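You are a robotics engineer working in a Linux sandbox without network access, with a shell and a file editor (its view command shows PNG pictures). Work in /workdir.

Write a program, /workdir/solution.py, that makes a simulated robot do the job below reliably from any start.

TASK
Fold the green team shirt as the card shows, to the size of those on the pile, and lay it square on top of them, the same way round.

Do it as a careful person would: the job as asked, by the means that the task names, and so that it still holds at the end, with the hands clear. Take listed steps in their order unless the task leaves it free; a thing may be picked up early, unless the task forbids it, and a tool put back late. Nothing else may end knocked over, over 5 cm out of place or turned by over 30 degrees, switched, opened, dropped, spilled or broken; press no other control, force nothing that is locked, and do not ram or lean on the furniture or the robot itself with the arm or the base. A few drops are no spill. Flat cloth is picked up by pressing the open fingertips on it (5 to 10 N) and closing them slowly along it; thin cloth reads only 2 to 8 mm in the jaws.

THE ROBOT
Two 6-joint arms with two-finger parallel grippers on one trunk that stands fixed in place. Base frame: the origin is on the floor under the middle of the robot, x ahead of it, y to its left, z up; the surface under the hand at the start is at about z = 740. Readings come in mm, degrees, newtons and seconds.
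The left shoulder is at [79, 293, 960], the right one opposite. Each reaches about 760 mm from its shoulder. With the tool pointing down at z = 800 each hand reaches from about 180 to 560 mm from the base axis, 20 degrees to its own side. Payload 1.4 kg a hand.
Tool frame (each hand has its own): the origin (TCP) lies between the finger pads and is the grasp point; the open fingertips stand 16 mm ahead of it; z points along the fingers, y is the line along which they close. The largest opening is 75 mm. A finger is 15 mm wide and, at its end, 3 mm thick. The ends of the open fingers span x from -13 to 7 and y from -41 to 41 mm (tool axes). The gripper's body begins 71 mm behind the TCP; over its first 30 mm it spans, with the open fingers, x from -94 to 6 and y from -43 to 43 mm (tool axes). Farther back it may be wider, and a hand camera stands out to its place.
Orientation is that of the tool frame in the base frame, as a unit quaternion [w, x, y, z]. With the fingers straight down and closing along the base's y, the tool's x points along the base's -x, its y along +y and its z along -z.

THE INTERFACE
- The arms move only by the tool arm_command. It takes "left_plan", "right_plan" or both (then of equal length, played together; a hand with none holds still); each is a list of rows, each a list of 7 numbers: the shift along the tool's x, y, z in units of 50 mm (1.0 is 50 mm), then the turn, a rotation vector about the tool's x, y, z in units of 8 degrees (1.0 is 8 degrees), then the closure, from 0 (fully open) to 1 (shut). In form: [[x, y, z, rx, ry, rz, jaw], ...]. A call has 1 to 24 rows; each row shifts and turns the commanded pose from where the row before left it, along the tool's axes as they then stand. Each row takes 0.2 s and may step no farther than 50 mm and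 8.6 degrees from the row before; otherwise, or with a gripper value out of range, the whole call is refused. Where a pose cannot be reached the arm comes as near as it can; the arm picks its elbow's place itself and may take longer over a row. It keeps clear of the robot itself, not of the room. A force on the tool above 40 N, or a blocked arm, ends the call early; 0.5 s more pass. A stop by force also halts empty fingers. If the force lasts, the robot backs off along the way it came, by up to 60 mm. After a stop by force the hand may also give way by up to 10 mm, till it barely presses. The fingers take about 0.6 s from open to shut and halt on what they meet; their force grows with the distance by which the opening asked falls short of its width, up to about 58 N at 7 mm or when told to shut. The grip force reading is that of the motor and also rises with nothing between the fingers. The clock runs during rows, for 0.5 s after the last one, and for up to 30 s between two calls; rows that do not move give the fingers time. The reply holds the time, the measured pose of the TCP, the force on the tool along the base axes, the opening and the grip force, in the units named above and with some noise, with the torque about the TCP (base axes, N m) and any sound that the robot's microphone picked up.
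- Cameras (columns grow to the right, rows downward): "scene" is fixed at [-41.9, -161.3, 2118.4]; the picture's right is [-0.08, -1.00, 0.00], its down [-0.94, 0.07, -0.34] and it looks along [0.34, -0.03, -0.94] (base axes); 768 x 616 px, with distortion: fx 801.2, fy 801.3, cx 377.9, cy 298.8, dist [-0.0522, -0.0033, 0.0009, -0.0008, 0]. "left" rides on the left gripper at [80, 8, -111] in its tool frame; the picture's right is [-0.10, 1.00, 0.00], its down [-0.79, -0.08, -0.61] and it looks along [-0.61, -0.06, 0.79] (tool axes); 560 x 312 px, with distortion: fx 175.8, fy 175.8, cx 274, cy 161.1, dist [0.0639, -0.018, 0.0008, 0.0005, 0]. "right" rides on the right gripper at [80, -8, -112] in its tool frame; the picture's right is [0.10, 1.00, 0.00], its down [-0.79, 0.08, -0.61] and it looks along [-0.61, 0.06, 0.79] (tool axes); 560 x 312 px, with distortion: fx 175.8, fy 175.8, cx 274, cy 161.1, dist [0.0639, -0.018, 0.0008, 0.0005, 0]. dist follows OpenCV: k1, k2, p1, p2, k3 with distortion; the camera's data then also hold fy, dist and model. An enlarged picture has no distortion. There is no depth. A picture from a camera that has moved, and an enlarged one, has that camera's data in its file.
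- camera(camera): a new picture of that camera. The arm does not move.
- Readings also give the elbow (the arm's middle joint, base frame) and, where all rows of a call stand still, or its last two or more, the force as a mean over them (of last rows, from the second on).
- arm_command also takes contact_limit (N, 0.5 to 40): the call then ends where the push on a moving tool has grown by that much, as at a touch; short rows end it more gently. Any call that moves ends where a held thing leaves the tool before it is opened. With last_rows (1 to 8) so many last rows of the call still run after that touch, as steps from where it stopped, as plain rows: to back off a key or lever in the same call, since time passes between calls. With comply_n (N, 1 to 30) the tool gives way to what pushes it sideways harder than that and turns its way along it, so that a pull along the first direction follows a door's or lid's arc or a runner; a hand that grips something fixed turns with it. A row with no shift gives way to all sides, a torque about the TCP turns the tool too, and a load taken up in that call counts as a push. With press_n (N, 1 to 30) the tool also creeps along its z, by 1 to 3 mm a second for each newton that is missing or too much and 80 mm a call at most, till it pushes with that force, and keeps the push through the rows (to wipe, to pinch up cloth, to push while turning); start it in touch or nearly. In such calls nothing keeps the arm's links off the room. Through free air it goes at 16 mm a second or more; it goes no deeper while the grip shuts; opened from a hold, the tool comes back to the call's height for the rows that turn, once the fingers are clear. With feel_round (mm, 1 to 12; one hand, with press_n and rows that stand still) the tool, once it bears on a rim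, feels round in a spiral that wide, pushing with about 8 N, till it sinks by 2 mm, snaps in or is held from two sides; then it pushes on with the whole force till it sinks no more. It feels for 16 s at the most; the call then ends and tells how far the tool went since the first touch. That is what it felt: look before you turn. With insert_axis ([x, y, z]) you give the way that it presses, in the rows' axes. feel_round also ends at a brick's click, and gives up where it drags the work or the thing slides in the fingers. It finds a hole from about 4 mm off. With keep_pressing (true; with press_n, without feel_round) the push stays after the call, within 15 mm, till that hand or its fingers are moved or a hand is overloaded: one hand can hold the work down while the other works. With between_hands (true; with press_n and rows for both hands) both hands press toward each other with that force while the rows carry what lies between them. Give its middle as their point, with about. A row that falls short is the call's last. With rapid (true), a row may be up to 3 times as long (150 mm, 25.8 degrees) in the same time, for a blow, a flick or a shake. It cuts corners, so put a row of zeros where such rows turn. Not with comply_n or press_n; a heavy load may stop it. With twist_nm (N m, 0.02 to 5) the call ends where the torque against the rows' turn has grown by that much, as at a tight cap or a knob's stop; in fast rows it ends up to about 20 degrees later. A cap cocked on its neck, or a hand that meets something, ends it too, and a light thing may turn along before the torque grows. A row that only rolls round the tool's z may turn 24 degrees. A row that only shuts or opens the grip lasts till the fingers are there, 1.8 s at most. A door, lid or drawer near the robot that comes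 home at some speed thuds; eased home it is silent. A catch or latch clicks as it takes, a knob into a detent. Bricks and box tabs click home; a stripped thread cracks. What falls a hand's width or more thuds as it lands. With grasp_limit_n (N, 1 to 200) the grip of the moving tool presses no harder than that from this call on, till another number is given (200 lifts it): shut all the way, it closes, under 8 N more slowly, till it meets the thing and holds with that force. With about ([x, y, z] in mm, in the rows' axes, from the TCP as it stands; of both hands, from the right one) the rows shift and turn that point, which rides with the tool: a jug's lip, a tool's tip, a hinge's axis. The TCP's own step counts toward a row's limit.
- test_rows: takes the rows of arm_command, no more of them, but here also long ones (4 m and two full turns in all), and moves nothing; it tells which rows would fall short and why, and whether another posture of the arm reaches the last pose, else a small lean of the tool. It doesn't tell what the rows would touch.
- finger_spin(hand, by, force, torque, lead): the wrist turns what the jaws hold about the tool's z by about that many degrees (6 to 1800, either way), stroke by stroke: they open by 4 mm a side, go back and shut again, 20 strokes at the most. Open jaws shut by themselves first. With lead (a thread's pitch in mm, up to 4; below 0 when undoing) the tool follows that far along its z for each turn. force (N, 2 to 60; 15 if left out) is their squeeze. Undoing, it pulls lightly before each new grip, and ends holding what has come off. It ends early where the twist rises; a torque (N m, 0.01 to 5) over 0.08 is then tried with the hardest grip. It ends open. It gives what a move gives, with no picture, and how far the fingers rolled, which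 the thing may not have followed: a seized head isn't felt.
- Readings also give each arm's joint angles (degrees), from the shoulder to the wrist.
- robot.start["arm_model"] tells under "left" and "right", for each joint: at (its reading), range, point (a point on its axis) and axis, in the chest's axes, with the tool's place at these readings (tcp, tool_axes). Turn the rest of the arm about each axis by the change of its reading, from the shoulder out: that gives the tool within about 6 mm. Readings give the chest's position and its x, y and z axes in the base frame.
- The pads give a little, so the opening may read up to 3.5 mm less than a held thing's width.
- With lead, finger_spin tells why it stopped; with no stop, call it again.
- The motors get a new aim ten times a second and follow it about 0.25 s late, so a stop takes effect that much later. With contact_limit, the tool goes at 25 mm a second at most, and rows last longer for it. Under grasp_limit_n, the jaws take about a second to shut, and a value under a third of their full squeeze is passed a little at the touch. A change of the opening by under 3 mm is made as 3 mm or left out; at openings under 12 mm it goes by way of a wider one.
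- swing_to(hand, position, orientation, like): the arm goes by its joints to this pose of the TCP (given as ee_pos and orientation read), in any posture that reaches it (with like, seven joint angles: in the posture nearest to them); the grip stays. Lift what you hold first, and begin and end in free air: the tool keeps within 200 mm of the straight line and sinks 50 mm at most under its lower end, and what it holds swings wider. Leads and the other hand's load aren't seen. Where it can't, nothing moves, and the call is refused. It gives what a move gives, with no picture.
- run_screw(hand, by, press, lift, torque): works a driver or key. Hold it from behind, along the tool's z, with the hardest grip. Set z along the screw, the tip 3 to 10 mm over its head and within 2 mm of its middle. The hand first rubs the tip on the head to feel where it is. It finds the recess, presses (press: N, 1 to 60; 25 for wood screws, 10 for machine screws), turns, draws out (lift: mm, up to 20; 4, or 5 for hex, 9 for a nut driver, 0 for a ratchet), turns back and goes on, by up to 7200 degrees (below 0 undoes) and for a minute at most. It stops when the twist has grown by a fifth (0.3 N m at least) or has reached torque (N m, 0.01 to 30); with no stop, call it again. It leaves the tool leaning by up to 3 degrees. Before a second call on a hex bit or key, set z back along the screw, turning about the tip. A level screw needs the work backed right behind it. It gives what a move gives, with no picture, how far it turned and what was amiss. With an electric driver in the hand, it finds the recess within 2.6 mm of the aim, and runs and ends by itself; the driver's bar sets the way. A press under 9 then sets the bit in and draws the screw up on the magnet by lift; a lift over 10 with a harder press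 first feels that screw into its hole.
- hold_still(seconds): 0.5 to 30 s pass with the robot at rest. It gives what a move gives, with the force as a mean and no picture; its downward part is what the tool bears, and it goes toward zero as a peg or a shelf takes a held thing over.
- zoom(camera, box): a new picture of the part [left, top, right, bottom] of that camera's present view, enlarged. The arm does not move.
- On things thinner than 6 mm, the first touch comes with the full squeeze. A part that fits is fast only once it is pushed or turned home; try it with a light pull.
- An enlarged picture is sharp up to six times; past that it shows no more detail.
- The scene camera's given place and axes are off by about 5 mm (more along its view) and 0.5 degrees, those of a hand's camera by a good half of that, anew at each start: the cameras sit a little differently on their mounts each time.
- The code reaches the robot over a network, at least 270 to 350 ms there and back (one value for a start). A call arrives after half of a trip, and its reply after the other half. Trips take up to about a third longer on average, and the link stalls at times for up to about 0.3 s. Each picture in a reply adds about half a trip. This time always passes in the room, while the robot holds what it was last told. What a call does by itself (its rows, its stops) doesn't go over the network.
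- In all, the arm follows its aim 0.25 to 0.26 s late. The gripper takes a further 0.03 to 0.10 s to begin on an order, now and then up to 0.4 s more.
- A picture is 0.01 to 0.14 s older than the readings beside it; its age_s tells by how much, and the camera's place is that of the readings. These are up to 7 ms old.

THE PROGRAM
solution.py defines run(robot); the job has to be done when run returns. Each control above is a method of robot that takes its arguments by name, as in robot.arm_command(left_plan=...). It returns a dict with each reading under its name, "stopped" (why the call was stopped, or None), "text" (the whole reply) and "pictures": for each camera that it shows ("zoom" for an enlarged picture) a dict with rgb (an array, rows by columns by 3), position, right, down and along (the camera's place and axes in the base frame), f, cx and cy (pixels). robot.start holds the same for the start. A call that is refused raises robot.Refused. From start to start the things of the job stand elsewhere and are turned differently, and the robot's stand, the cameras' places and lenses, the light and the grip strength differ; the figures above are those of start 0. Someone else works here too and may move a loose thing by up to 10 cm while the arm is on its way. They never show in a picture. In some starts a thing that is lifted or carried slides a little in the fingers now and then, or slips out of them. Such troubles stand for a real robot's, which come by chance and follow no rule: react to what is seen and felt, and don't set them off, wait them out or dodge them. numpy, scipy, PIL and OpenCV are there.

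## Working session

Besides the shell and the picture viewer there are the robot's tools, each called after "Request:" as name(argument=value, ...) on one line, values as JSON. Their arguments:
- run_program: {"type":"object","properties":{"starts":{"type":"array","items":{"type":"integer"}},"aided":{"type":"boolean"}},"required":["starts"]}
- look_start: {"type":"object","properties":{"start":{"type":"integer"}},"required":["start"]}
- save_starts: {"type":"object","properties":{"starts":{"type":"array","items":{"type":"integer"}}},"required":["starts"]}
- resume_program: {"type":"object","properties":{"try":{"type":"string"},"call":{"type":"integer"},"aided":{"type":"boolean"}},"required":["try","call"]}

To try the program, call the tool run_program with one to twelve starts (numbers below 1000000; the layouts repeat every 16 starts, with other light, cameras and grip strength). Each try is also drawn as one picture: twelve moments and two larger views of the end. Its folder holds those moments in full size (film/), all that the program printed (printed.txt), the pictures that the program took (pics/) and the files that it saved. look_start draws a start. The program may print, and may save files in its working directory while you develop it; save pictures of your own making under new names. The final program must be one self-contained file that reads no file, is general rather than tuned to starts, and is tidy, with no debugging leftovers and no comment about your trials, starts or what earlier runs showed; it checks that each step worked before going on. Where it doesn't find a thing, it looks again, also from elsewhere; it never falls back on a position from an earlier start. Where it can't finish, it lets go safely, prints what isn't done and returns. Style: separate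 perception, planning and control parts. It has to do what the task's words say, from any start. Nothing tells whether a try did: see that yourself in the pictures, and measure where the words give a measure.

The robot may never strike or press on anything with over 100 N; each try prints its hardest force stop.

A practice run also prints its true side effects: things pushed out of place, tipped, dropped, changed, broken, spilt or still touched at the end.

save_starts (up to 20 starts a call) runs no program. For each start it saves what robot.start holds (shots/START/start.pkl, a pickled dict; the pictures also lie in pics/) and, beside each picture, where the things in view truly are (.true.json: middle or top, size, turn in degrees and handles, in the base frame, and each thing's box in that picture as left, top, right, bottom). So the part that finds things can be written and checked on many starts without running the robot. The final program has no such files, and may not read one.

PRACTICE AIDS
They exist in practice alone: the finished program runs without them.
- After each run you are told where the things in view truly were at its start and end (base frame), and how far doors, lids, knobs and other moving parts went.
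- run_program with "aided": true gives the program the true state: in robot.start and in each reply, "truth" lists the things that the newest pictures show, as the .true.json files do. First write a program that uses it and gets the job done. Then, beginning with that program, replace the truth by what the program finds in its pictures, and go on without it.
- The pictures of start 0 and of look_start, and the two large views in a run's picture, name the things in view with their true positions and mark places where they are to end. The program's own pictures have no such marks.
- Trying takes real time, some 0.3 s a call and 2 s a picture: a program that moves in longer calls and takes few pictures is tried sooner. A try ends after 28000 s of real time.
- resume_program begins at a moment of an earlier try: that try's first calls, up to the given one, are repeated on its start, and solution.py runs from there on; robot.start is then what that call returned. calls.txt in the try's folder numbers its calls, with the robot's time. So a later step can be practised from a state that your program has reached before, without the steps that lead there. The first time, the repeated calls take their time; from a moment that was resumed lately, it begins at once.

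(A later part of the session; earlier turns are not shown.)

```bash
cd /workdir; cat src/d_control.py src/e_job.py
```

```text
# ----------------------------------------------------------------- control

class Stopped(Exception):
    """A move ended early."""


def plan_rows(start, path):
    """The rows of arm_command that lead from a pose along a path."""
    return [[float(x) for x in (*a.axes.T @ (b.position - a.position) / 50,
                                *turn_between(a.axes, b.axes) / 8,
                                np.clip(1 - b.gap / OPEN, 0, 1))]
            for a, b in zip([start] + path, path)]


class Body:
    """The robot's arms and cameras, driven in true poses rather than readings."""

    def __init__(self, robot):
        self.robot, self.state = robot, robot.start
        self.arms = {hand: Arm(hand) for hand in SIDE}
        self.aims = {hand: self._reading(hand) for hand in SIDE}
        self.cameras = {hand: HandCamera(self.arms[hand], self.aims[hand], self.state["pictures"][hand])
                        for hand in SIDE}
        self.cameras["scene"] = SceneCamera()

    def _reading(self, hand):
        w, x, y, z = self.state[hand + "_orientation"]
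        return Pose(np.array(self.state[hand + "_ee_pos"], float),
                    Rotation.from_quat([x, y, z, w]).as_matrix(), self.opening(hand))

    def _true(self, hand, pose):
        return Pose(*self.arms[hand].pose(inverse(hand, pose.position, pose.axes)[0]), pose.gap)

    def _motor(self, hand, pose):
        return Pose(*forward(hand, self.arms[hand].joints(pose.position, pose.axes)), pose.gap)

    def aim(self, hand):
        """Where the hand was last sent."""
        return self._true(hand, self.aims[hand])

    def pose(self, hand):
        """Where the hand has got to."""
        return self._true(hand, self._reading(hand))

    def opening(self, hand):
        return float(self.state[hand + "_opening"])

    def look(self, *names):
        return [View(self.cameras[name], self.robot.camera(camera=name)["pictures"][name])
                for name in names]

    def reaches(self, paths):
        """Whether the robot itself finds every pose of these paths in reach."""
        plans = {hand + "_plan": plan_rows(self.aims[hand], [self._motor(hand, p) for p in path])
                 for hand, path in paths.items()}
        return "fall short" not in self.robot.test_rows(**plans)["text"]

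    def play(self, paths):
        """Run the hands' paths together; raise Stopped if they end early."""
        steps = {hand: [self.aims[hand]] for hand in paths}
        for k in range(max(map(len, paths.values()))):
            goals = {hand: self._motor(hand, path[min(k, len(path) - 1)]) for hand, path in paths.items()}
            rows = max(rows_between(steps[hand][-1], goals[hand]) for hand in paths)
            for hand in paths:
                steps[hand] += line(steps[hand][-1], goals[hand], rows)
        count = len(steps[hand]) - 1
        for part in np.array_split(np.arange(1, count + 1), -(-count // 24)):
            parts = {hand: steps[hand][part[0]:part[-1] + 1] for hand in paths}
            self.state = self.robot.arm_command(
                **{hand + "_plan": plan_rows(self.aims[hand], parts[hand]) for hand in paths})
            self.aims.update({hand: parts[hand][-1] for hand in paths})
            if self.state["stopped"] or "short by" in self.state["text"]:
                for hand in paths:
                    self.aims[hand] = self._reading(hand)._replace(gap=self.aims[hand].gap)
                raise Stopped(self.state["stopped"] or "a pose was out of reach")

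    def swings(self, goals):
        """Paths of equal length that take the hands to these poses."""
        rows = max(rows_between(self.aim(hand), goal, 42, 7.5) for hand, goal in goals.items())
        return {hand: swing(self.arms[hand], self.aim(hand), goal, rows) for hand, goal in goals.items()}

    def go(self, goals):
        self.play(self.swings(goals))

    def hover(self, grips):
        """Bring the opened fingers to just above their pinches."""
        paths = self.swings({grip.arm.hand: grip.approach()[0] for grip in grips})
        self.play({grip.arm.hand: paths[grip.arm.hand] + grip.approach() for grip in grips})

    def pinch(self, grips, force):
        """Press the open fingers down and close them; whether each holds cloth."""
        self.play({grip.arm.hand: grip.closing(force) for grip in grips})
        return all(self.holds(grip.arm.hand) for grip in grips)

    def holds(self, hand):
        return self.opening(hand) > 0.9

    def let_go(self, hands):
        """Open where the hands are, and lift them clear."""
        paths = {}
        for hand in hands:
            here = self.pose(hand)
            opened = shifted(here, 3 * UP, max(here.gap, 40.0))
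            clear = shifted(opened, UP * max(TABLE + 170 - here.position[2], 0))
            inward = -heading(bearing(clear.position - BASE[hand]))
            for _ in range(12):
                if inverse(hand, clear.position, clear.axes)[1] < 12:
                    clear = shifted(clear, 8 * inward)
            paths[hand] = [opened] * 4 + line(opened, clear, 6)
        self.play(paths)


# ----------------------------------------------------------------- the job

SURVEY = [                  # x, y, z, yaw, lean, roll of the left hand; mirrored
    (310, 240, 990, -15, -12, 0), (400, 150, 890, 25, 5, -15), (470, 150, 880, -80, 18, 12),
    (330, 170, 900, -85, -10, 0), (300, 230, 970, -45, 25, -14), (390, 260, 985, 10, 12, 18),
    (320, 140, 875, -10, -15, 10), (300, 300, 1000, 25, -20, 0),
]
PARK = {hand: Pose(np.array([300.0, 480.0 * s, 980.0]), orient((20 * s, 10, 0)), OPEN)
        for hand, s in SIDE.items()}
PILE_PRINT = np.array([-34.0, 1.0])           # the disc from a piled shirt's middle
TRIES = 3


class Job:
    def __init__(self, robot):
        self.body = Body(robot)
        self.arms = self.body.arms
        self.pile = None

    # Looking

    def look(self, *names):
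        """New views, with the pile left out of what counts as the shirt."""
        return self.without_pile(self.body.look(*names))

    def without_pile(self, views):
        corners = CORNERS * (FOLDED[:2] / 2 + 22)
        for view in views:
            view.hide([self.pile.at(u, v, z) for u, v in corners for z in (5, TABLE - self.pile.origin[2])])
        return views

    def look_from(self, spots, scene=True):
        """Send hands to a point each, at about the given angles, and look."""
        goals = {}
        for hand, (point, wish) in spots.items():
            angles, = steer(self.arms[hand], point, wish, [(10, 3), (6, 6), (8, 4)])
            goals[hand] = placed(point, orient(angles))
        self.body.go(goals)
        return self.body.look(*goals, *["scene"] * scene)

    def find_pile(self, views):
        """Take the pile's place from the print on its top shirt, if that shows."""
        near, radius = (self.pile.origin, 170) if self.pile else ((400, 0), 900)
        top = self.pile.origin[2] if self.pile else TABLE + 3 * FOLDED[2]
        mark = locate_print(views, top, near, radius)
        if mark:
            top = TABLE + FOLDED[2] * max(round((mark.origin[2] - TABLE) / FOLDED[2]), 1)
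            mark = locate_print(views, top, near, radius, doubt=0.5)
        if mark:
            self.pile = mark.moved(*-PILE_PRINT)
        return mark is not None

    def survey(self):
        """Find the spread shirt and the pile, and the errors of arms and cameras."""
        for attempt in range(TRIES):
            views = []
            for x, y, z, yaw, lean, roll in SURVEY:
                views += self.look_from({hand: (np.array([x + 15 * attempt, y * s, z - 16]), (yaw * s, lean, roll * s))
                                         for hand, s in SIDE.items()}, scene=False)
            self.body.go(PARK)
            views += self.body.look("scene", *SIDE)
            self.pile = None
            if not self.find_pile(views):
                continue
            rough, _ = search(cloth_map(self.without_pile(views), RIM), spread_outline(),
                              np.arange(-180, 180, 6), (300, 0), 450)
            shirt = fit_outline(views, rough, spread_outline, calibrate=True,
                                gates=(35, 28, 22, 17, 13, 10, 7, 5, 4, 4)).frame
            self.find_pile(views)
            if max(mismatch([view], shirt, spread_outline(), RIM)[0] for view in views[:-3]) < 25:
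                return shirt
        raise GiveUp("I did not find the spread shirt and the pile")

    def refind(self, views, frame, shape, size=(), leeway=(), height=RIM, turn=15, radius=120):
        """Fit an outline anew near where it was last known to lie."""
        rough, _ = search(cloth_map(views, height), shape(size),
                          frame.yaw + np.arange(-turn, turn + 1, 3), frame.origin, radius)
        return fit_outline(views, rough, shape, size, leeway, height)

    def find_spread(self, shirt):
        views = self.look_from({hand: (shirt.at(110, 150 * s, 230), (shirt.yaw - 20 * s, -5, 0))
                                for hand, s in SIDE.items()})
        return self.refind(self.without_pile(views), shirt, spread_outline).frame

    # Steps

    def bring_within_reach(self, shirt):
        for _ in range(TRIES):
            shift = choose_shift(self.arms, shirt)
            if not shift.any():
                break
            arm, path = plan_slide(self.arms, shirt, shift)
            self.stroke(arm, path, 6)
            shirt = self.find_spread(shirt.moved(*shift))
        return shirt

    def stroke(self, arm, path, force):
        """Press the fingertips on the cloth and draw them along a path."""
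        first, last = path[0], shifted(path[-1], 4 * UP)
        above = shifted(first, 70 * UP)
        self.body.go({arm.hand: above, OTHER[arm.hand]: PARK[OTHER[arm.hand]]})
        down = [pressed(arm, pose, force) for pose in path]
        self.body.play({arm.hand: line(above, first, 4) + line(first, down[0], 2) + down + down[-1:]
                        + line(down[-1], last, 2) + line(last, shifted(last, 70 * UP), 3)})

    def flip(self, plan):
        """Pinch part of the shirt, turn it over and let it go."""
        hand = plan.grip.arm.hand
        self.body.go({OTHER[hand]: PARK[OTHER[hand]]})
        self.body.hover([plan.grip])
        if not self.body.pinch([plan.grip], TUNE.force):
            raise GiveUp("the fingers took no cloth")
        self.body.play({hand: line(self.body.aim(hand), plan.carry[0], 2) + plan.carry[1:] + plan.release})

    def fold_sides(self, shirt):
        for side in (1, -1):
            for planner in (plan_corner, plan_sleeve)[not TUNE.corner:]:
                self.flip(best_plan(planner, self.arms, shirt, side))
        return self.find_strip(shirt)

    def find_strip(self, shirt):
        views = self.look_from({hand: (shirt.at(130, 140 * s, 215), (shirt.yaw - 25 * s, -5, 0))
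                                for hand, s in SIDE.items()})
        views += self.look_from({hand: (shirt.at(70, 135 * s, 140), (shirt.yaw - 90 * s, 22, 0))
                                 for hand, s in SIDE.items()}, scene=False)
        return fit_outline(self.without_pile(views), shirt, strip_outline, [FOLDED[1] / 2] * 4, [25] * 4,
                           TABLE + 6, (30, 22, 15, 10, 7, 6))

    def take_hem(self, strip):
        across = {"left": strip.size[0] - TUNE.inset, "right": TUNE.inset - strip.size[2]}
        for lean in (19, 22, 25, 28, 32):
            grips = plan_hem_grips(self.arms, strip.frame, across, lean)
            if self.body.reaches({hand: [g.pose(75), g.pose(), g.pose(8, 0), g.pose(TUNE.H, 0)] for hand, g in grips.items()}):
                break
        self.body.hover(grips.values())
        if not self.body.pinch(grips.values(), TUNE.hforce):
            raise GiveUp("the fingers did not take the hem")
        return grips

    def fold_hem(self, strip):
        grips = self.take_hem(strip)
        frame = strip.frame
        middle = frame.uv((grips["left"].point + grips["right"].point) / 2)[1]
        lifted = (265 - frame.origin[0]) / frame.u[0]
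        share = np.linspace(0, 1, 12)
        self.body.play(plan_hem_path(grips, frame, HEM_BITE + (lifted - HEM_BITE) * share,
                                     middle, 8 + (TUNE.H - 8) * share))
        views = self.look("scene", *SIDE)
        drawn = frame.moved(lifted + 552 - TUNE.H - 481)
        top = fit_outline(views, drawn, lambda _: collar_outline(strip.size), height=TABLE + 5,
                          gates=(35, 25, 18, 12, 8, 6)).frame
        end, aside = frame.uv(top.at(TUNE.uend - HEM_BITE, 0))
        fold, hang = frame.uv(top.at(498 - FOLDED[0] + 10, 0))[0], FOLDED[0] - HEM_BITE - 10
        angle = np.linspace(0, np.pi / 2, 13)
        u = np.r_[lifted, (lifted + fold) / 2, fold + (end - fold) * np.sin(angle), end + 15 + TUNE.hsweep]
        z = np.r_[TUNE.H, (TUNE.H + hang) / 2, TUNE.hz1 + (hang - TUNE.hz1) * np.cos(angle), TUNE.hz1]
        paths = plan_hem_path(grips, frame, u, np.linspace(middle, aside + (strip.size[1] - strip.size[3]) / 2, len(u)), z)
        for hand, path in paths.items():
            swept = shifted(path.pop(), gap=30.0)
            opened = shifted(path[-1], 15 * frame.u, 30.0)
            path += (line(path[-1], opened, 2) + [opened] + line(opened, swept, 3)
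                     + line(swept, shifted(swept, 50 * UP - 30 * frame.u), 2))
        self.body.play(paths)
        return self.find_packet(top.moved(498 - FOLDED[0] / 2), FOLDED[:2], 9)

    def find_packet(self, guess, size, turn):
        x, y, _ = guess.origin
        views = self.look_from({hand: (np.array([x - 40, y + 135 * s, TABLE + 190]), (-55 * s, 0, 0))
                                for hand, s in SIDE.items()})
        return self.refind(self.without_pile(views), guess, packet_outline, size, (15, 15), TABLE + 11, turn, 90)

    def check_pile(self):
        """Look at the pile from close by."""
        views = []
        for u, v, z, yaw in ((-40, 70, 170, -35), (-20, -30, 130, 25)):
            point = self.pile.at(u, v, z)
            point[0] = max(point[0], 300)
            views += self.look_from({"right": (point, (bearing(point - BASE["right"]) + yaw, -28, 0))}, scene=not views)
        if not self.find_pile(views):
            raise GiveUp("I lost sight of the pile")

    def turn_packet(self, packet, sense):
        goal = choose_turning_place(self.arms["right"], packet.frame, self.pile, sense)
        for _ in range(TRIES):
            paths = {arm: plan_spin(arm, packet.frame, goal) for arm in self.arms.values()}
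            arm = max(paths, key=lambda a: min(room(a, paths[a] + [shifted(paths[a][0], 70 * UP)]), ROOM) - SIDE[a.hand] / 2)
            self.stroke(arm, paths[arm], TUNE.spinforce)
            packet = self.find_packet(goal, packet.size, 36)
            if (abs(wrap(packet.frame.yaw - goal.yaw)) < 30
                    and clamp_room(self.arms["right"], packet.frame, packet.size[0], sense) > 3):
                return packet
        raise GiveUp("the packet did not turn round")

    def choose_sense(self):
        arm = self.arms["right"]
        return max((1, -1), key=lambda sense: sense + plan_lay(
            arm, np.array([330.0, -100.0, 985.0]), 40, self.pile, FOLDED[0], sense)[2])

    def lay_on_pile(self, packet, sense):
        arm, length = self.arms["right"], packet.size[0]
        self.body.go({"left": PARK["left"]})
        self.check_pile()
        grip = plan_clamp(arm, packet.frame, length, sense)
        self.body.go({"right": shifted(grip.pose(130), 60 * packet.frame.u)})
        self.body.hover([grip])
        if not self.body.pinch([grip], TUNE.cforce):
            raise GiveUp("the fingers did not take the packet")
        lift = plan_lift(grip, packet.frame, length, sense)
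        self.body.play({"right": line(self.body.aim("right"), lift[0], 2) + lift[1:]})
        start = lift[-1].position + lift[-1].axes @ blades(lift[-1].axes)
        carry, lay, _ = plan_lay(arm, start, packet.frame.yaw + 180, self.pile, length, sense)
        self.body.play({"right": carry})
        self.body.play({"right": lay})
        self.settle()
        self.release()

    def laid_print(self, views):
        return locate_print(views, self.pile.origin[2] + 30, self.pile.origin, 150, 6)

    def settle(self):
        """Draw the held packet on till its print lies where it belongs."""
        for _ in range(2):
            mark = self.laid_print(self.body.look("right", "scene"))
            if not mark:
                return
            off = self.pile.uv(mark.origin) - TUNE.mark
            shift = self.pile.at(np.clip(-off[0], -45, 0), np.clip(-off[1], -15, 15)) - self.pile.origin
            if norm(shift) < 4:
                return
            here = self.body.aim("right")
            for share in (1, 0.8, 0.6, 0.4, 0.2, 0):
                if room(self.arms["right"], [shifted(here, share * shift)]) > 1:
                    break
            self.body.play({"right": line(here, shifted(here, share * shift), 5)})

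    def release(self):
        arm, end = self.arms["right"], self.body.aim("right")
        across = end.axes[:, 1] * np.sign(end.axes[:, 1] @ self.pile.u)
        opened = shifted(end, 12 * across, 25.0)
        away = 25 * np.cross(across, np.cross(UP, across)) - 10 * self.pile.u
        for share in (1, 0.7, 0.5, 0.3, 0):
            out = shifted(opened, share * away)
            if room(arm, [out]) > 2:
                break
        up = shifted(out, 70 * UP + 15 * self.pile.u)
        while inverse("right", up.position, up.axes)[1] < 8:
            up = shifted(up, -4 * heading(bearing(up.position - BASE["right"])))
        self.body.play({"right": line(end, opened, 2) + [opened] + line(opened, out, 3) + line(out, up, 3)})

    def check_result(self):
        views = []
        for u, v, z, yaw in ((-20, -30, 170, 25), (-40, 70, 200, -35)):
            point = self.pile.at(u, v, z)
            point[0] = max(point[0], 300)
            views += self.look_from({"right": (point, (bearing(point - BASE["right"]) + yaw, -28, 0))}, scene=False)
        self.body.go({"right": Pose(np.array([330.0, 0.0, 1000.0]), orient((30, 10, 0)), OPEN)})
        return self.laid_print(views + self.body.look("scene"))

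    def do(self):
        shirt = self.bring_within_reach(self.survey())
        packet = self.fold_hem(self.fold_sides(shirt))
        sense = self.choose_sense()
        self.lay_on_pile(self.turn_packet(packet, sense), sense)
        self.check_result()


def run(robot):
    job = Job(robot)
    try:
        job.do()
    except (GiveUp, Stopped) as trouble:
        print("Not done:", trouble)
        job.body.let_go(SIDE)
```

```bash
cd /workdir; cat src/b_perception.py; cat dev/fin.py dev/sheet.py dev/util.py dev/build.sh dev/ed.py
```

```text
# -------------------------------------------------------------- perception

HALF_SHIRT = [(0, 182), (294, 181), (281, 217), (378, 280), (418, 220),
              (452, 158), (486, 73), (498, 57), (486, 31), (481, 0)]
RIM = TABLE + 4                               # the height of the spread shirt's rim
DISC_AREA = 520.0
MAP_CELL = 8.0
MAP_X, MAP_Y = np.meshgrid(np.arange(0, 1000, MAP_CELL),
                           np.arange(-900, 900, MAP_CELL), indexing="ij")


def mirrored(left, right):
    """A closed outline from its two halves, each given from hem to collar."""
    return np.array(list(left) + [(u, -v) for u, v in right[::-1]], float)


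def spread_outline(_size=()):
    return mirrored(HALF_SHIRT, HALF_SHIRT[:-1])


def side_outline(hem, shoulder):
    """Half the outline of a shirt whose side is folded in to these widths."""
    top = np.interp(shoulder, [73, 158], [486, 452])
    return [(0, hem), (280, (hem + 2 * shoulder) / 3), (top, shoulder)] + HALF_SHIRT[6:]


def strip_outline(size):
    """Both sides in; size is left hem, left shoulder, right hem, right shoulder."""
    return mirrored(side_outline(*size[:2]), side_outline(*size[2:])[:-1])


def collar_outline(size):
    """The top end of that strip, which stays on the table as the hem rises."""
    outline = strip_outline(size)[1:-1]
    outline[[0, -1], 0] = 385
    return outline


def packet_outline(size):
    """The folded shirt about its middle; size is its length and width."""
    u, v = np.divide(size, 2)
    half = [(-u, v - 12), (12 - u, v), (u - 30, v), (u - 10, v - 25), (u - 4, 50)]
    return mirrored(half, half)


def sample(image, pixels):
    x, y = np.nan_to_num(pixels, nan=-9).astype(np.float32).reshape(-1, 2).T
    return cv2.remap(image, x[None], y[None], cv2.INTER_LINEAR).reshape(pixels.shape[:-1])


class SceneCamera:
    """The fixed camera; error is a shift and a turn of its given place."""

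    spread = np.array([6, 6, 8, 0.5, 0.5, 0.5], float)

    def __init__(self):
        self.error = np.zeros(6)

    def stance(self, position, axes):
        return position, axes

    def place(self, stance, error):
        return stance[0] + error[:3], turned(error[3:]) @ stance[1]


class HandCamera:
    """A camera on a gripper; it shares the errors of its arm."""

    spread = Arm.spread

    def __init__(self, arm, tool, picture):
        self.arm, self.error = arm, arm.error
        self.offset = tool[1].T @ (np.asarray(picture["position"]) - tool[0])
        self.axes = tool[1].T @ picture_axes(picture)

    def stance(self, position, axes):
        tool = axes @ self.axes.T
        return inverse(self.arm.hand, position - tool @ self.offset, tool)[0]

    def place(self, stance, error):
        position, axes = self.arm.pose(stance, error)
        return position + axes @ (self.offset + error[9:]), axes @ self.axes


def picture_axes(picture):
    return np.column_stack([picture[k] for k in ("right", "down", "along")])


class View:
    """One picture: which pixels are cloth or table, and where the two meet."""

    def __init__(self, camera, picture):
        self.camera = camera
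        self.stance = camera.stance(np.asarray(picture["position"], float),
                                    picture_axes(picture))
        self.lens = np.array([[picture["f"], 0, picture["cx"]],
                              [0, picture.get("fy", picture["f"]), picture["cy"]],
                              [0, 0, 1]], float)
        self.dist = np.array(picture.get("dist", np.zeros(5)), float)
        self.rgb = cv2.GaussianBlur(picture["rgb"].astype(np.float32), (0, 0), 0.7)
        red, green, blue = cv2.split(self.rgb)
        self.greenness = (green - (red + blue) / 2) / (red + green + blue + 10)
        self.pale = np.minimum(np.minimum(red, green), blue)
        self.cloth = (self.greenness > 0.11) & (green > 1.15 * red)
        self.table = (self.greenness < 0.045) & (self.pale > 90)
        self.rim, self.beyond_rim = self._find_rim()

    def _find_rim(self):
        """Rays to the cloth's rim against the table, and to a pixel outside."""
        mask = self.cloth.astype(np.uint8)
        contours = cv2.findContours(mask, cv2.RETR_LIST, cv2.CHAIN_APPROX_NONE)[0]
        contours = [c[::3, 0] for c in contours if len(c) > 60]
        if not contours:
            return np.zeros((0, 3)), np.zeros((0, 3))
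        pixels = np.concatenate(contours).astype(np.float32)
        soft = cv2.GaussianBlur(mask.astype(np.float32), (0, 0), 1.5)
        normal = -stacked(*[sample(cv2.Sobel(soft, -1, *d), pixels) for d in ((1, 0), (0, 1))])
        normal /= norm(normal)[:, None] + 1e-9
        outside = sample(self.pale, pixels + 4 * normal)
        inside = sample(self.pale, pixels - 3 * normal)
        keep = ((outside > np.maximum(1.8 * inside + 15, 75))
                & (sample(self.greenness, pixels + 4 * normal) < 0.05))
        profile = stacked(*[sample(self.pale, pixels + k * normal)
                            for k in np.arange(-2, 3.1, 0.5)])
        share = np.clip((profile - inside[:, None]) / (outside - inside + 1e-6)[:, None], 0, 1)
        pixels = (pixels + normal * (3.25 - 0.5 * share.sum(1))[:, None])[keep]
        return self.rays(pixels), self.rays(pixels + normal[keep])

    def rays(self, pixels):
        if len(pixels) == 0:
            return np.zeros((0, 3))
        flat = cv2.undistortPoints(np.asarray(pixels, float)[:, None], self.lens, self.dist)
        return stacked(*flat[:, 0].T, 1)

    def place(self, error=None):
        return self.camera.place(self.stance, self.camera.error if error is None else error)

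    def land(self, rays, height, error=None):
        """Where these rays meet a level plane."""
        origin, axes = self.place(error)
        way = rays @ axes.T
        return origin + way * ((height - origin[2]) / np.minimum(way[:, 2:], -1e-3))

    def pixels(self, points):
        origin, axes = self.place()
        local = (points - origin) @ axes
        flat = local[..., :2] / np.where(local[..., 2:] > 1, local[..., 2:], np.nan)
        r2 = dot(flat, flat)
        r2 = np.where(r2 < 3.6, r2, np.nan)
        flat = flat * (1 + self.dist[0] * r2 + self.dist[1] * r2 ** 2)[..., None]
        return flat * np.diag(self.lens)[:2] + self.lens[:2, 2]

    def hide(self, corners):
        """Leave out whatever shows within the solid that has these corners."""
        corners = np.asarray(corners, float)
        between = np.linspace(corners[:, None], corners[None], 9).reshape(-1, 3)
        pixels = self.pixels(between)
        pixels = pixels[np.isfinite(pixels).all(1)]
        if len(pixels) < 3:
            return
        mask = np.zeros(self.cloth.shape, np.uint8)
        cv2.fillConvexPoly(mask, cv2.convexHull(pixels.astype(np.int32)), 1)
        self.cloth, self.table = self.cloth & (mask == 0), self.table & (mask == 0)
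        if len(self.rim):
            origin, axes = self.place()
            keep = sample(mask, self.pixels(origin + 100 * self.rim @ axes.T)) == 0
            self.rim, self.beyond_rim = self.rim[keep], self.beyond_rim[keep]

    def from_above(self, image, points):
        x, y = cv2.split(np.nan_to_num(self.pixels(points), nan=-9).astype(np.float32))
        return cv2.remap(image, x, y, cv2.INTER_LINEAR)


def cloth_map(views, height):
    """A map of the table: 1 where cloth shows, -1 where the bare top does."""
    grid = stacked(MAP_X, MAP_Y, height)
    votes = [view.from_above(view.cloth.astype(np.float32) - view.table, grid) for view in views]
    return np.clip(np.sum(votes, 0), -1, 1)


def search(seen, outline, yaws, near, radius):
    """The place near a point at which an outline best matches the map.

    Returns its frame and a score, which is 1 for a full and perfect view.
    """
    half = int(norm(outline).max() / MAP_CELL) + 5
    allowed = np.hypot(MAP_X - near[0], MAP_Y - near[1]) <= radius
    best = (None, -np.inf)
    for yaw in yaws:
        corners = Frame((0, 0), yaw).at(*outline.T)[:, [1, 0]] / MAP_CELL + half
        inside = np.zeros((2 * half + 1,) * 2, np.uint8)
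        cv2.fillPoly(inside, [np.round(corners * 16).astype(np.int32)], 1, shift=4)
        band = cv2.dilate(inside, np.ones((7, 7), np.uint8)) - inside
        kernel = (inside / inside.sum() - band / band.sum()).astype(np.float32) / 2
        score = cv2.filter2D(seen, -1, kernel, borderType=cv2.BORDER_CONSTANT)
        cell = np.unravel_index(np.where(allowed, score, -9).argmax(), score.shape)
        if score[cell] > best[1]:
            best = Frame((MAP_X[cell], MAP_Y[cell]), yaw), float(score[cell])
    return best


def outline_sides(outline):
    """The start, the span and the outward normal of each side."""
    span = np.roll(outline, -1, 0) - outline
    return outline, span, stacked(-span[:, 1], span[:, 0]) / (norm(span)[:, None] + 1e-9)


def match_rim(view, frame, outline, height, gate, error=None):
    """Pair rim points with the outline's sides: which points, sides and noise."""
    points = frame.uv(view.land(view.rim, height, error))
    outward = frame.uv(view.land(view.beyond_rim, height, error)) - points
    start, span, normal = outline_sides(outline)
    offset = points[:, None] - start
    share = np.clip(dot(offset, span) / (dot(span, span) + 1e-9), 0, 1)
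    distance = norm(offset - share[..., None] * span)
    step = outward @ normal.T
    distance[step < 0.45 * norm(outward)[:, None]] = np.inf
    side = distance.argmin(1)
    index = np.arange(len(side))
    pixel = step[index, side]
    index = index[(distance[index, side] < gate * np.clip(pixel, 1, 2.5)) & (pixel < 7)]
    return index, side[index], np.hypot(pixel[index], 1.5)


Fit = namedtuple("Fit", "frame size doubt support")


def fit_outline(views, frame, shape, size=(), leeway=(), height=RIM,
                gates=(20, 14, 9, 6, 4, 4), calibrate=False):
    """Lay an outline, shape(size), on the rims that the views show.

    leeway says how far each size may differ from the given one. With
    calibrate, the cameras' errors are found too. The result also holds the
    doubt that is left in x, y and yaw, and the rim points on each side.
    """
    cameras = list(dict.fromkeys(v.camera for v in views)) if calibrate else []
    own = 3 + len(size)
    ends = np.cumsum([own] + [len(c.error) for c in cameras])
    slot = {c: slice(a, b) for c, a, b in zip(cameras, ends, ends[1:])}
    x = np.concatenate([frame.origin[:2], [frame.yaw], size] + [c.error for c in cameras])
    expected = np.concatenate([x[:own], np.zeros(len(x) - own)])
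    spread = np.concatenate([[40, 40, 12], leeway] + [c.spread for c in cameras])

    def error(view, x):
        return x[slot[view.camera]] if calibrate else None

    def misfit(points, sides, x):
        start, _, normal = outline_sides(shape(x[3:own]))
        return dot(Frame(x, x[2]).uv(points) - start[sides], normal[sides])

    for gate in gates:
        stiffness = np.diag(spread ** -2.0)
        pull = (expected - x) / spread ** 2
        outline = shape(x[3:own])
        support = np.zeros(len(outline), int)
        for view in (v for v in views if len(v.rim)):
            index, sides, noise = match_rim(view, Frame(x, x[2]), outline, height, gate, error(view, x))
            if len(index) < 8:
                continue
            support += np.bincount(sides, minlength=len(outline))
            points = view.land(view.rim[index], height, error(view, x))
            now = misfit(points, sides, x)
            slope = np.zeros((len(index), len(x)))
            for k, nudged in enumerate(x + 0.01 * np.eye(len(x))):
                if k < own:
                    slope[:, k] = (misfit(points, sides, nudged) - now) / 0.01
                elif slot[view.camera].start <= k < slot[view.camera].stop:
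                    moved = view.land(view.rim[index], height, error(view, nudged))
                    slope[:, k] = (misfit(moved, sides, x) - now) / 0.01
            weight = min(1, 30 / len(index)) / noise ** 2 / (1 + (now / noise / gate * 3) ** 2)
            stiffness += slope.T @ (slope * weight[:, None])
            pull -= slope.T @ (now * weight)
        x = x + np.linalg.solve(stiffness, pull)
    for camera in cameras:
        camera.error[:] = x[slot[camera]]
    doubt = np.sqrt(np.diag(np.linalg.inv(stiffness)))[:3]
    return Fit(Frame(x, x[2]), x[3:own], doubt, support)


def see_print(view, height):
    """The chest prints in a view, taken to lie level at about this height.

    Each is a frame at the print's disc, with u pointing away from its line of
    text, and the size of a pixel there.
    """
    red, green, blue = cv2.split(view.rgb)
    yellow = (blue < 0.55 * green) & (red > 0.92 * green) & (red > 70)
    _, _, stats, middles = cv2.connectedComponentsWithStats(yellow.astype(np.uint8))
    found = []
    for area, middle in zip(stats[1:, cv2.CC_STAT_AREA], middles[1:]):
        disc, right, below = view.land(view.rays(middle + np.eye(3, 2, -1)), height)
        pixel = np.sqrt(norm(np.cross(right - disc, below - disc)))
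        if area < 12 or not 0.45 < area * pixel ** 2 / DISC_AREA < 1.8:
            continue
        ring = disc + np.array([[16], [26]])[..., None] * heading(np.arange(0, 360, 10))
        if view.from_above(view.greenness, ring)[1].mean() < 0.1:
            continue
        white, ground = np.median(view.from_above(view.pale, ring), 1)
        yaws = np.arange(0, 360, 2.0)
        reach, along = np.arange(-54, -17, 2.0), np.r_[-56:-19:2, 20:57:2]
        grid = (disc + reach[:, None, None, None] * heading(yaws)[:, None]
                + along[:, None] * heading(yaws + 90)[:, None])
        ink = view.from_above(view.pale, grid.reshape(len(reach), -1, 3))
        ink = ink.reshape(len(reach), len(yaws), 2, -1).mean(-1) - ground
        line = (ink[7:12].mean(0) - np.maximum(ink[:3].mean(0), ink[-3:].mean(0))).min(-1)
        if white < ground + 30 or line.max() < 0.12 * (white - ground):
            continue
        ink = np.maximum(ink[:, line.argmax()] - 0.3 * line.max(), 1e-3)
        right_end, left_end = reach @ ink / ink.sum(0)
        yaw = yaws[line.argmax()] + np.degrees((right_end - left_end) / 76)
        found.append((Frame(disc, yaw, height), pixel))
    return found


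def locate_print(views, height, near, radius, doubt=15.0):
    """The frame of the print near a point, or None if no view shows one.

    Its height is found from the views too; doubt is how far from the given
    height it may be.
    """
    stiffness, pull = np.diag([0, 0, doubt ** -2.0]), UP * height / doubt ** 2
    facing = np.zeros(3)
    for view in views:
        for frame, pixel in see_print(view, height):
            if norm(frame.uv(near)) < radius:
                way = frame.origin - view.place()[0]
                weight = 1 / (1 + pixel ** 2 + (dot(way, way) / 250 ** 2))
                across = weight * (np.eye(3) - np.outer(way, way) / dot(way, way))
                stiffness, pull = stiffness + across, pull + across @ frame.origin
                facing += weight * frame.u
    if not facing.any():
        return None
    disc = np.linalg.solve(stiffness, pull)
    return Frame(disc, bearing(facing), disc[2])


def mismatch(views, frame, outline, height, slack=12):
    """The areas in cm2 of bare table in an outline, and of cloth around it."""
    low = outline.min(0) - 90
    u, v = np.mgrid[low[0]:outline[:, 0].max() + 50:4, low[1]:outline[:, 1].max() + 90:4]
    inside = np.zeros(u.shape, np.uint8)
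    cv2.fillPoly(inside, [np.round((outline - low)[:, ::-1] * 4).astype(np.int32)], 1, shift=4)
    brush = np.ones((slack // 2 + 1,) * 2, np.uint8)
    grid = frame.at(u, v, height - frame.origin[2])
    cloth = sum(view.from_above(view.cloth.astype(np.float32), grid) for view in views)
    table = sum(view.from_above(view.table.astype(np.float32), grid) for view in views)
    missing = (cv2.erode(inside, brush) > 0) & (table > cloth + 0.5)
    extra = (cv2.dilate(inside, brush) == 0) & (cloth > 0.5) & (table < 0.5)
    _, labels = cv2.connectedComponents((extra | (cv2.dilate(inside, brush) > 0)).astype(np.uint8))
    return 0.16 * missing.sum(), 0.16 * (extra & (labels == labels[inside > 0][0])).sum()
"""python fin.py run k... : strip, packet, spun packet, end (scene crops) per start"""
import sys,glob,re; sys.path.insert(0,'/workdir/dev')
from crop import *
run=sys.argv[1]; ims=[]; W=380
def calls(d): return {int(l.split()[0]):l.split()[-1] for l in open(d+'/calls.txt')}
def picfile(d,n):
    """picture file of call n (file numbers run ahead of call numbers)"""
    cams=[k for k,v in sorted(calls(d).items()) if v=='camera']; fs=[f for f in sorted(glob.glob(d+'/pics/*.png')) if '000_' not in f]
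    return dict(zip(cams,fs))
for k in sys.argv[2:]:
    d=f'runs/{run}_start{k}'; L=open(d+'/log.txt').read(); pf=picfile(d,0); row=[]
    for name,half in (('find_strip',270),('find_packet',180),('check_result',190)):
        ms=list(re.finditer(name+r' c(\d+)-(\d+).*?x (-?\d+), y (-?\d+), turned (-?[\d.]+)',L))
        for m in (ms[:1]+ms[-1:] if name=='find_packet' else ms[-1:]):
            a,b,x,y=map(int,m.groups()[:4]); yaw=np.radians(float(m.group(5))); P=[x,y,760]
            if name=='find_strip': P=[x+250*np.cos(yaw),y+250*np.sin(yaw),750]
            if name=='check_result': P[2]=820
            fs=[f for n,f in pf.items() if a<n<=b]; sc=[f for f in fs if 'scene' in f]
            if sc: row.append(crop(sc[-1][:-4],P,half,W))
            if name=='check_result': row.append(Image.open([f for f in fs if 'right' in f][-1]).convert('RGB').crop((110,0,450,312)).resize((W,W)))
    ims+=(row+[Image.new('RGB',(W,W))]*5)[:5]
sheet(ims,5)
"""python sheet.py cols half W x,y,z file..."""
import sys; sys.path.insert(0,'/workdir/dev')
from crop import *
cols,half,W=map(int,sys.argv[1:4]); P=[float(x) for x in sys.argv[4].split(',')]
sheet([crop(f[:-4],P,half,W) for f in sys.argv[5:]],cols)
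import numpy as np, cv2, json, pickle
from PIL import Image
def loadpic(path):
    d=json.load(open(path+'.json')); d={k:(np.array(v) if isinstance(v,list) else v) for k,v in d.items()}
    d['rgb']=np.array(Image.open(path+'.png').convert('RGB')); return d
def project(c,P):
    P=np.asarray(P,float)-c['position']
    x=P@c['right'];y=P@c['down'];z=P@c['along']
    z=np.where(z>1,z,np.nan)
    x=x/z;y=y/z
    k1,k2,p1,p2,k3=c.get('dist',np.zeros(5))
    r2=x*x+y*y; g=1+k1*r2+k2*r2*r2+k3*r2**3
    g=np.where(r2<3.6,g,np.nan)
    u=x*g+2*p1*x*y+p2*(r2+2*x*x); v=y*g+p1*(r2+2*y*y)+2*p2*x*y
    return np.stack([u*c['f']+c['cx'],v*c.get('fy',c['f'])+c['cy']],-1)
def top(c,z=742,x0=100,x1=900,y0=-800,y1=550,res=2):
    X,Y=np.meshgrid(np.arange(x1,x0,-res),np.arange(y1,y0,-res),indexing='ij')
    uv=np.nan_to_num(project(c,np.stack([X,Y,np.full(X.shape,z)],-1)),nan=-10).astype(np.float32)
    return cv2.remap(c['rgb'],uv[...,0],uv[...,1],cv2.INTER_LINEAR)
def truth(s): return json.load(open(f'/workdir/shots/{s}/pics/000_scene.true.json'))['things']
#!/bin/bash
cd /workdir; cat src/[a-e]_*.py dev/tune.py dev/hooks.py "$@" > solution.py; python -c "import ast;ast.parse(open('solution.py').read())"
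A,B,P,C,J=['/workdir/src/'+n for n in ('a_geometry.py','b_perception.py','c_planning.py','d_control.py','e_job.py')]; T='/workdir/dev/tune.py'
def sub(f,a,b):
    s=open(f).read(); assert s.count(a)==1,(f,a,s.count(a)); open(f,'w').write(s.replace(a,b))
def between(f,a,z,b):
    s=open(f).read(); i=s.index(a); k=s.index(z,i) if z else len(s); open(f,'w').write(s[:i]+b+s[k:])
```

```bash
cd /workdir; ls runs/011_start22/ runs/011_start22/pics | tail -70 | tr '\n' ' '; echo; tail -45 runs/011_start16/log.txt | cut -c1-260
```

```text
039_scene.json 039_scene.png 047_scene.json 047_scene.png 054_scene.json 054_scene.png 062_scene.json 062_scene.png 064_left.json 064_left.png 065_right.json 065_right.png 066_scene.json 066_scene.png 068_left.json 068_left.png 069_right.json 069_right.png 080_scene.json 080_scene.png 081_left.json 081_left.png 082_right.json 082_right.png 086_left.json 086_left.png 087_right.json 087_right.png 088_scene.json 088_scene.png 095_left.json 095_left.png 096_right.json 096_right.png 097_scene.json 097_scene.png 101_right.json 101_right.png 102_scene.json 102_scene.png 104_right.json 104_right.png 109_scene.json 109_scene.png 111_scene.json 111_scene.png 113_scene.json 113_scene.png 115_scene.json 115_scene.png 116_right.json 116_right.png 117_scene.json 117_scene.png 119_scene.json 119_scene.png 120_right.json 120_right.png 121_scene.json 121_scene.png 123_scene.json 123_scene.png 125_scene.json 125_scene.png 127_right.json 127_right.png 129_right.json 129_right.png 132_scene.json 132_scene.png 
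  c51 t=83.4 rt=666 right n=12 room=15 at=[ 267.  -29. 1030.] [90. 21. -1.] err=[2.1 5.5 2.5] F=[-3.1, -3.8, -4.8] op=3.4
   fit 3 views; from x 66, y 68, turned -0.0 -> x 60, y 51, turned 0.3 size [] doubt [0.4 3.3 0.4] support [33  7  7 12 16 17 14  5 10 31  0]
  c55 t=90.3 rt=772 left n=23 room=14 at=[518. 127. 838.] [-90.  20.  -0.] err=[ 0.4 -3.  -1.5] F=[7.9, -3.0, -0.4] op=30.0
  c55 t=90.3 rt=772 right n=23 room=15 at=[517. -47. 837.] [90. 20. -8.] err=[ 1.7  0.2 -1.8] F=[7.9, 3.1, 0.0] op=30.0
  c56 t=92.4 rt=782 left n=6 room=16 at=[399. 187. 943.] [-55.   0.  -0.] err=[ 3.7 -0.6 -2.8] F=[7.7, -2.1, 2.4] op=74.9
  c56 t=92.4 rt=782 right n=6 room=9 at=[394. -83. 944.] [55. -0. -8.] err=[-0.  -1.7 -1.6] F=[-6.4, -4.6, -2.3] op=74.9
   fit 3 views; from x 456, y 44, turned -2.7 -> x 450, y 40, turned 0.8 size [244.4 223.4] doubt [0.4 0.7 0.4] support [ 6 31  1  1 32  4  1 29  6 74]
find_packet c55-59 cpu 0.1 -> x 450, y 40, turned 0.8 size [244.4 223.4] doubt [0.4 0.7 0.4] support [ 6 31  1  1 32  4  1 29  6 74]
    true own [[135,-76,11],[129,84,19],[-8,-28,17],[20,23,11],[102,13,2]] top 34 corners [[-109,112,20],[-108,-103,15],[136,-96,8],[139,104,16],[102,13,2]] top 34
choose_sense c59-59 cpu 0.1 -> 1
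  c60 t=97.4 rt=793 right n=11 room=8 at=[447.  41. 838.] [130.  13.  -3.] err=[ 0.5 -1.1  2.6] F=[-2.3, -2.1, 0.7] op=74.9
  c60 t=97.4 rt=793 left n=11 room=17 at=[300. 480. 977.] [20. 10.  0.] err=[ 0.1 -0.2 -2.7] F=[6.0, 2.3, 2.7] op=74.9
  c62 t=106.3 rt=923 right n=36 room=10 at=[338. -13. 837.] [-43.  13.  -0.] err=[ 0.9 -0.9 -2.2] F=[-2.2, -2.4, -1.1] op=74.9
  c63 t=110.1 rt=928 left n=14 room=21 at=[297. 123. 947.] [-55.   0.  -0.] err=[ 1.8 -2.1  0.7] F=[-1.1, 0.4, -1.0] op=74.9
  c63 t=110.1 rt=928 right n=14 room=19 at=[ 295. -146.  945.] [55. -0. -0.] err=[ 0.3 -0.6 -0.7] F=[-2.8, -0.8, -2.5] op=74.9
   fit 3 views; from x 384, y -12, turned -104.5 -> x 385, y -11, turned -106.0 size [255.2 222.4] doubt [0.5 0.6 0.4] support [ 5 45  2  9 26  4  6 49  3 59]
find_packet c62-66 cpu 0.2 -> x 385, y -11, turned -106.0 size [255.2 222.4] doubt [0.5 0.6 0.4] support [ 5 45  2  9 26  4  6 49  3 59]
    true own [[126,-66,12],[112,85,13],[-12,-26,15],[7,28,9],[87,20,2]] top 34 corners [[128,-85,19],[119,110,7],[-128,107,21],[-113,-106,14],[87,20,2]] top 34
  c67 t=114.6 rt=938 left n=11 room=21 at=[301. 479. 979.] [20. 10.  0.] err=[ 0.8 -0.7 -1.2] F=[3.9, 3.0, 3.4] op=74.9
  c68 t=117.8 rt=942 right n=12 room=8 at=[ 304. -251.  989.] [-33. -16.  16.] err=[ 0.6  0.1 -0.7] F=[-3.8, 2.5, -3.0] op=74.9
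  c71 t=121.4 rt=950 right n=9 room=9 at=[ 301. -349.  952.] [ 23. -16.  -8.] err=[-1.2  0.   1.8] F=[3.1, -0.7, 1.3] op=74.9
find_pile c72-72 cpu 0.1 -> True
    pile x 331, y -326, turned -12.8 z 803 | true x 334, y -324, turned -13.0
check_pile c67-72 cpu 0.2 -> None
    pile x 331, y -326, turned -12.8 z 803 | true x 334, y -324, turned -13.0
  c73 t=127.0 rt=958 right n=18 room=7 at=[453.  27. 893.] [158. -38.  -0.] err=[-0.5 -0.7  0.6] F=[-1.5, -1.9, -0.2] op=55.9
  c74 t=128.8 rt=963 right n=5 room=8 at=[470.  87. 793.] [158. -38.  -0.] err=[0.3 1.7 2.6] F=[-5.9, -9.7, 1.8] op=55.9
  c75 t=132.7 rt=1015 right n=14 room=9 at=[463.  68. 768.] [158. -39.  -2.] err=[20.9 23.1 45.1] F=[1.6, 4.4, 7.4] op=6.1
  c77 t=136.8 rt=1076 right n=14 room=8 at=[ 404. -120. 1005.] [149. -37.   6.] err=[-2.7  0.8 -5.2] F=[-2.7, -5.2, -3.4] op=6.1
  c79 t=142.6 rt=1143 right n=19 room=8 at=[ 462. -408. 1068.] [ 84. -38. -17.] err=[-0.9  1.6 -1.6] F=[-9.0, -2.8, -4.8] op=5.3
  c81 t=147.4 rt=1219 right n=18 room=8 at=[ 234. -356.  839.] [ 78. -38. -15.] err=[4.  0.4 0.1] F=[2.8, 0.3, 1.2] op=5.3
laid_print c84-84 cpu 0.0 -> x 314, y -369, turned -46.7 z 835
    print at [ -7.  -45.1] -33.9 true [[-98,-92,18],[120,-119,-20],[168,38,-14],[-83,2,20],[120,-64,-4]] top 47 [[127,2,-46],[108,-126,-28],[52,-33,38],[166,-25,-25],[120,-64,-4]] top 47
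  c85 t=150.7 rt=1279 right n=5 room=12 at=[ 220. -340.  841.] [ 78. -38. -16.] err=[ 3.  -1.8  2.2] F=[1.0, -2.9, 1.7] op=5.3
laid_print c88-88 cpu 0.0 -> x 297, y -358, turned -50.3 z 835
    print at [-25.8 -38.4] -37.5 true [[-117,-77,22],[94,-124,-20],[160,36,-1],[-98,15,22],[104,-74,2]] top 46 [[127,0,-42],[80,-126,-36],[35,-30,35],[156,-29,-14],[104,-74,2]] top 46
  c89 t=154.0 rt=1336 right n=5 room=13 at=[ 221. -328.  841.] [ 78. -39. -15.] err=[ 1.1 -4.   2.6] F=[0.0, -2.2, 0.8] op=5.3
  c91 t=157.2 rt=1384 right n=9 room=17 at=[ 228. -326.  934.] [ 77. -38. -15.] err=[-2.5 -0.1 -1.6] F=[-1.6, 1.2, -4.0] op=24.3
  c93 t=160.2 rt=1391 right n=8 room=9 at=[ 297. -348.  989.] [ 24. -10. -16.] err=[-2.   0.3 -0.2] F=[-6.9, 0.2, -3.6] op=74.5
  c95 t=163.8 rt=1396 right n=11 room=9 at=[ 302. -251. 1019.] [-53. -16.  16.] err=[ 0.3 -1.  -0.5] F=[1.5, 1.2, 1.3] op=74.5
  c97 t=167.5 rt=1402 right n=12 room=6 at=[ 327.   -3. 1002.] [30. 10.  1.] err=[-3.2 -2.6  2.2] F=[-2.3, -1.4, -1.8] op=74.5
laid_print c98-98 cpu 0.0 -> x 295, y -353, turned -50.7 z 835
    print at [-28.8 -34.2] -37.9 true [[-129,-66,14],[83,-124,-23],[160,35,-4],[-94,29,17],[97,-78,2]] top 46 [[128,-1,-41],[68,-128,-39],[33,-27,35],[155,-29,-15],[97,-78,2]] top 46
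check_result c92-98 cpu 0.1 -> x 295, y -353, turned -50.7 z 835
    print at [-28.8 -34.2] -37.9 true [[-129,-66,14],[83,-124,-23],[160,35,-4],[-94,29,17],[97,-78,2]] top 46 [[128,-1,-41],[68,-128,-39],[33,-27,35],[155,-29,-15],[97,-78,2]] top 46
```

```bash
cd /workdir; cat dev/crop.py; ls runs/011_start16/pics/*.png | tail -22 | xargs -n1 basename | tr '\n' ' '; f=$(ls runs/011_start16/pics/*scene.png | tail -12); python dev/sheet.py 4 300 470 380,-190,880 $f
```

```text
import sys,numpy as np
sys.path.insert(0,'/workdir/dev')
from util import *
from PIL import Image,ImageDraw
def crop(f,P,half=170,W=500):
    c=loadpic(f); uv=project(c,np.array(P,float)); d=np.linalg.norm(np.array(P)-c['position']); h=half*c['f']/d
    im=Image.fromarray((255*(c['rgb']/255.)**.7).astype(np.uint8)).crop((int(uv[0]-h),int(uv[1]-h),int(uv[0]+h),int(uv[1]+h))).resize((W,W),Image.BICUBIC)
    ImageDraw.Draw(im).text((4,4),f,fill=(255,255,0)); return im
def sheet(ims,cols,out='/tmp/a.png'):
    W,H=ims[0].size; M=Image.new('RGB',(W*cols,H*(-(-len(ims)//cols))))
    for i,m in enumerate(ims): M.paste(m,(i%cols*W,i//cols*H))
    M.save(out)
070_right.png 071_scene.png 078_left.png 079_right.png 080_scene.png 084_right.png 085_scene.png 087_right.png 092_scene.png 094_scene.png 096_scene.png 098_scene.png 099_right.png 100_scene.png 102_scene.png 103_right.png 104_scene.png 106_scene.png 108_scene.png 110_right.png 112_right.png 115_scene.png 
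```

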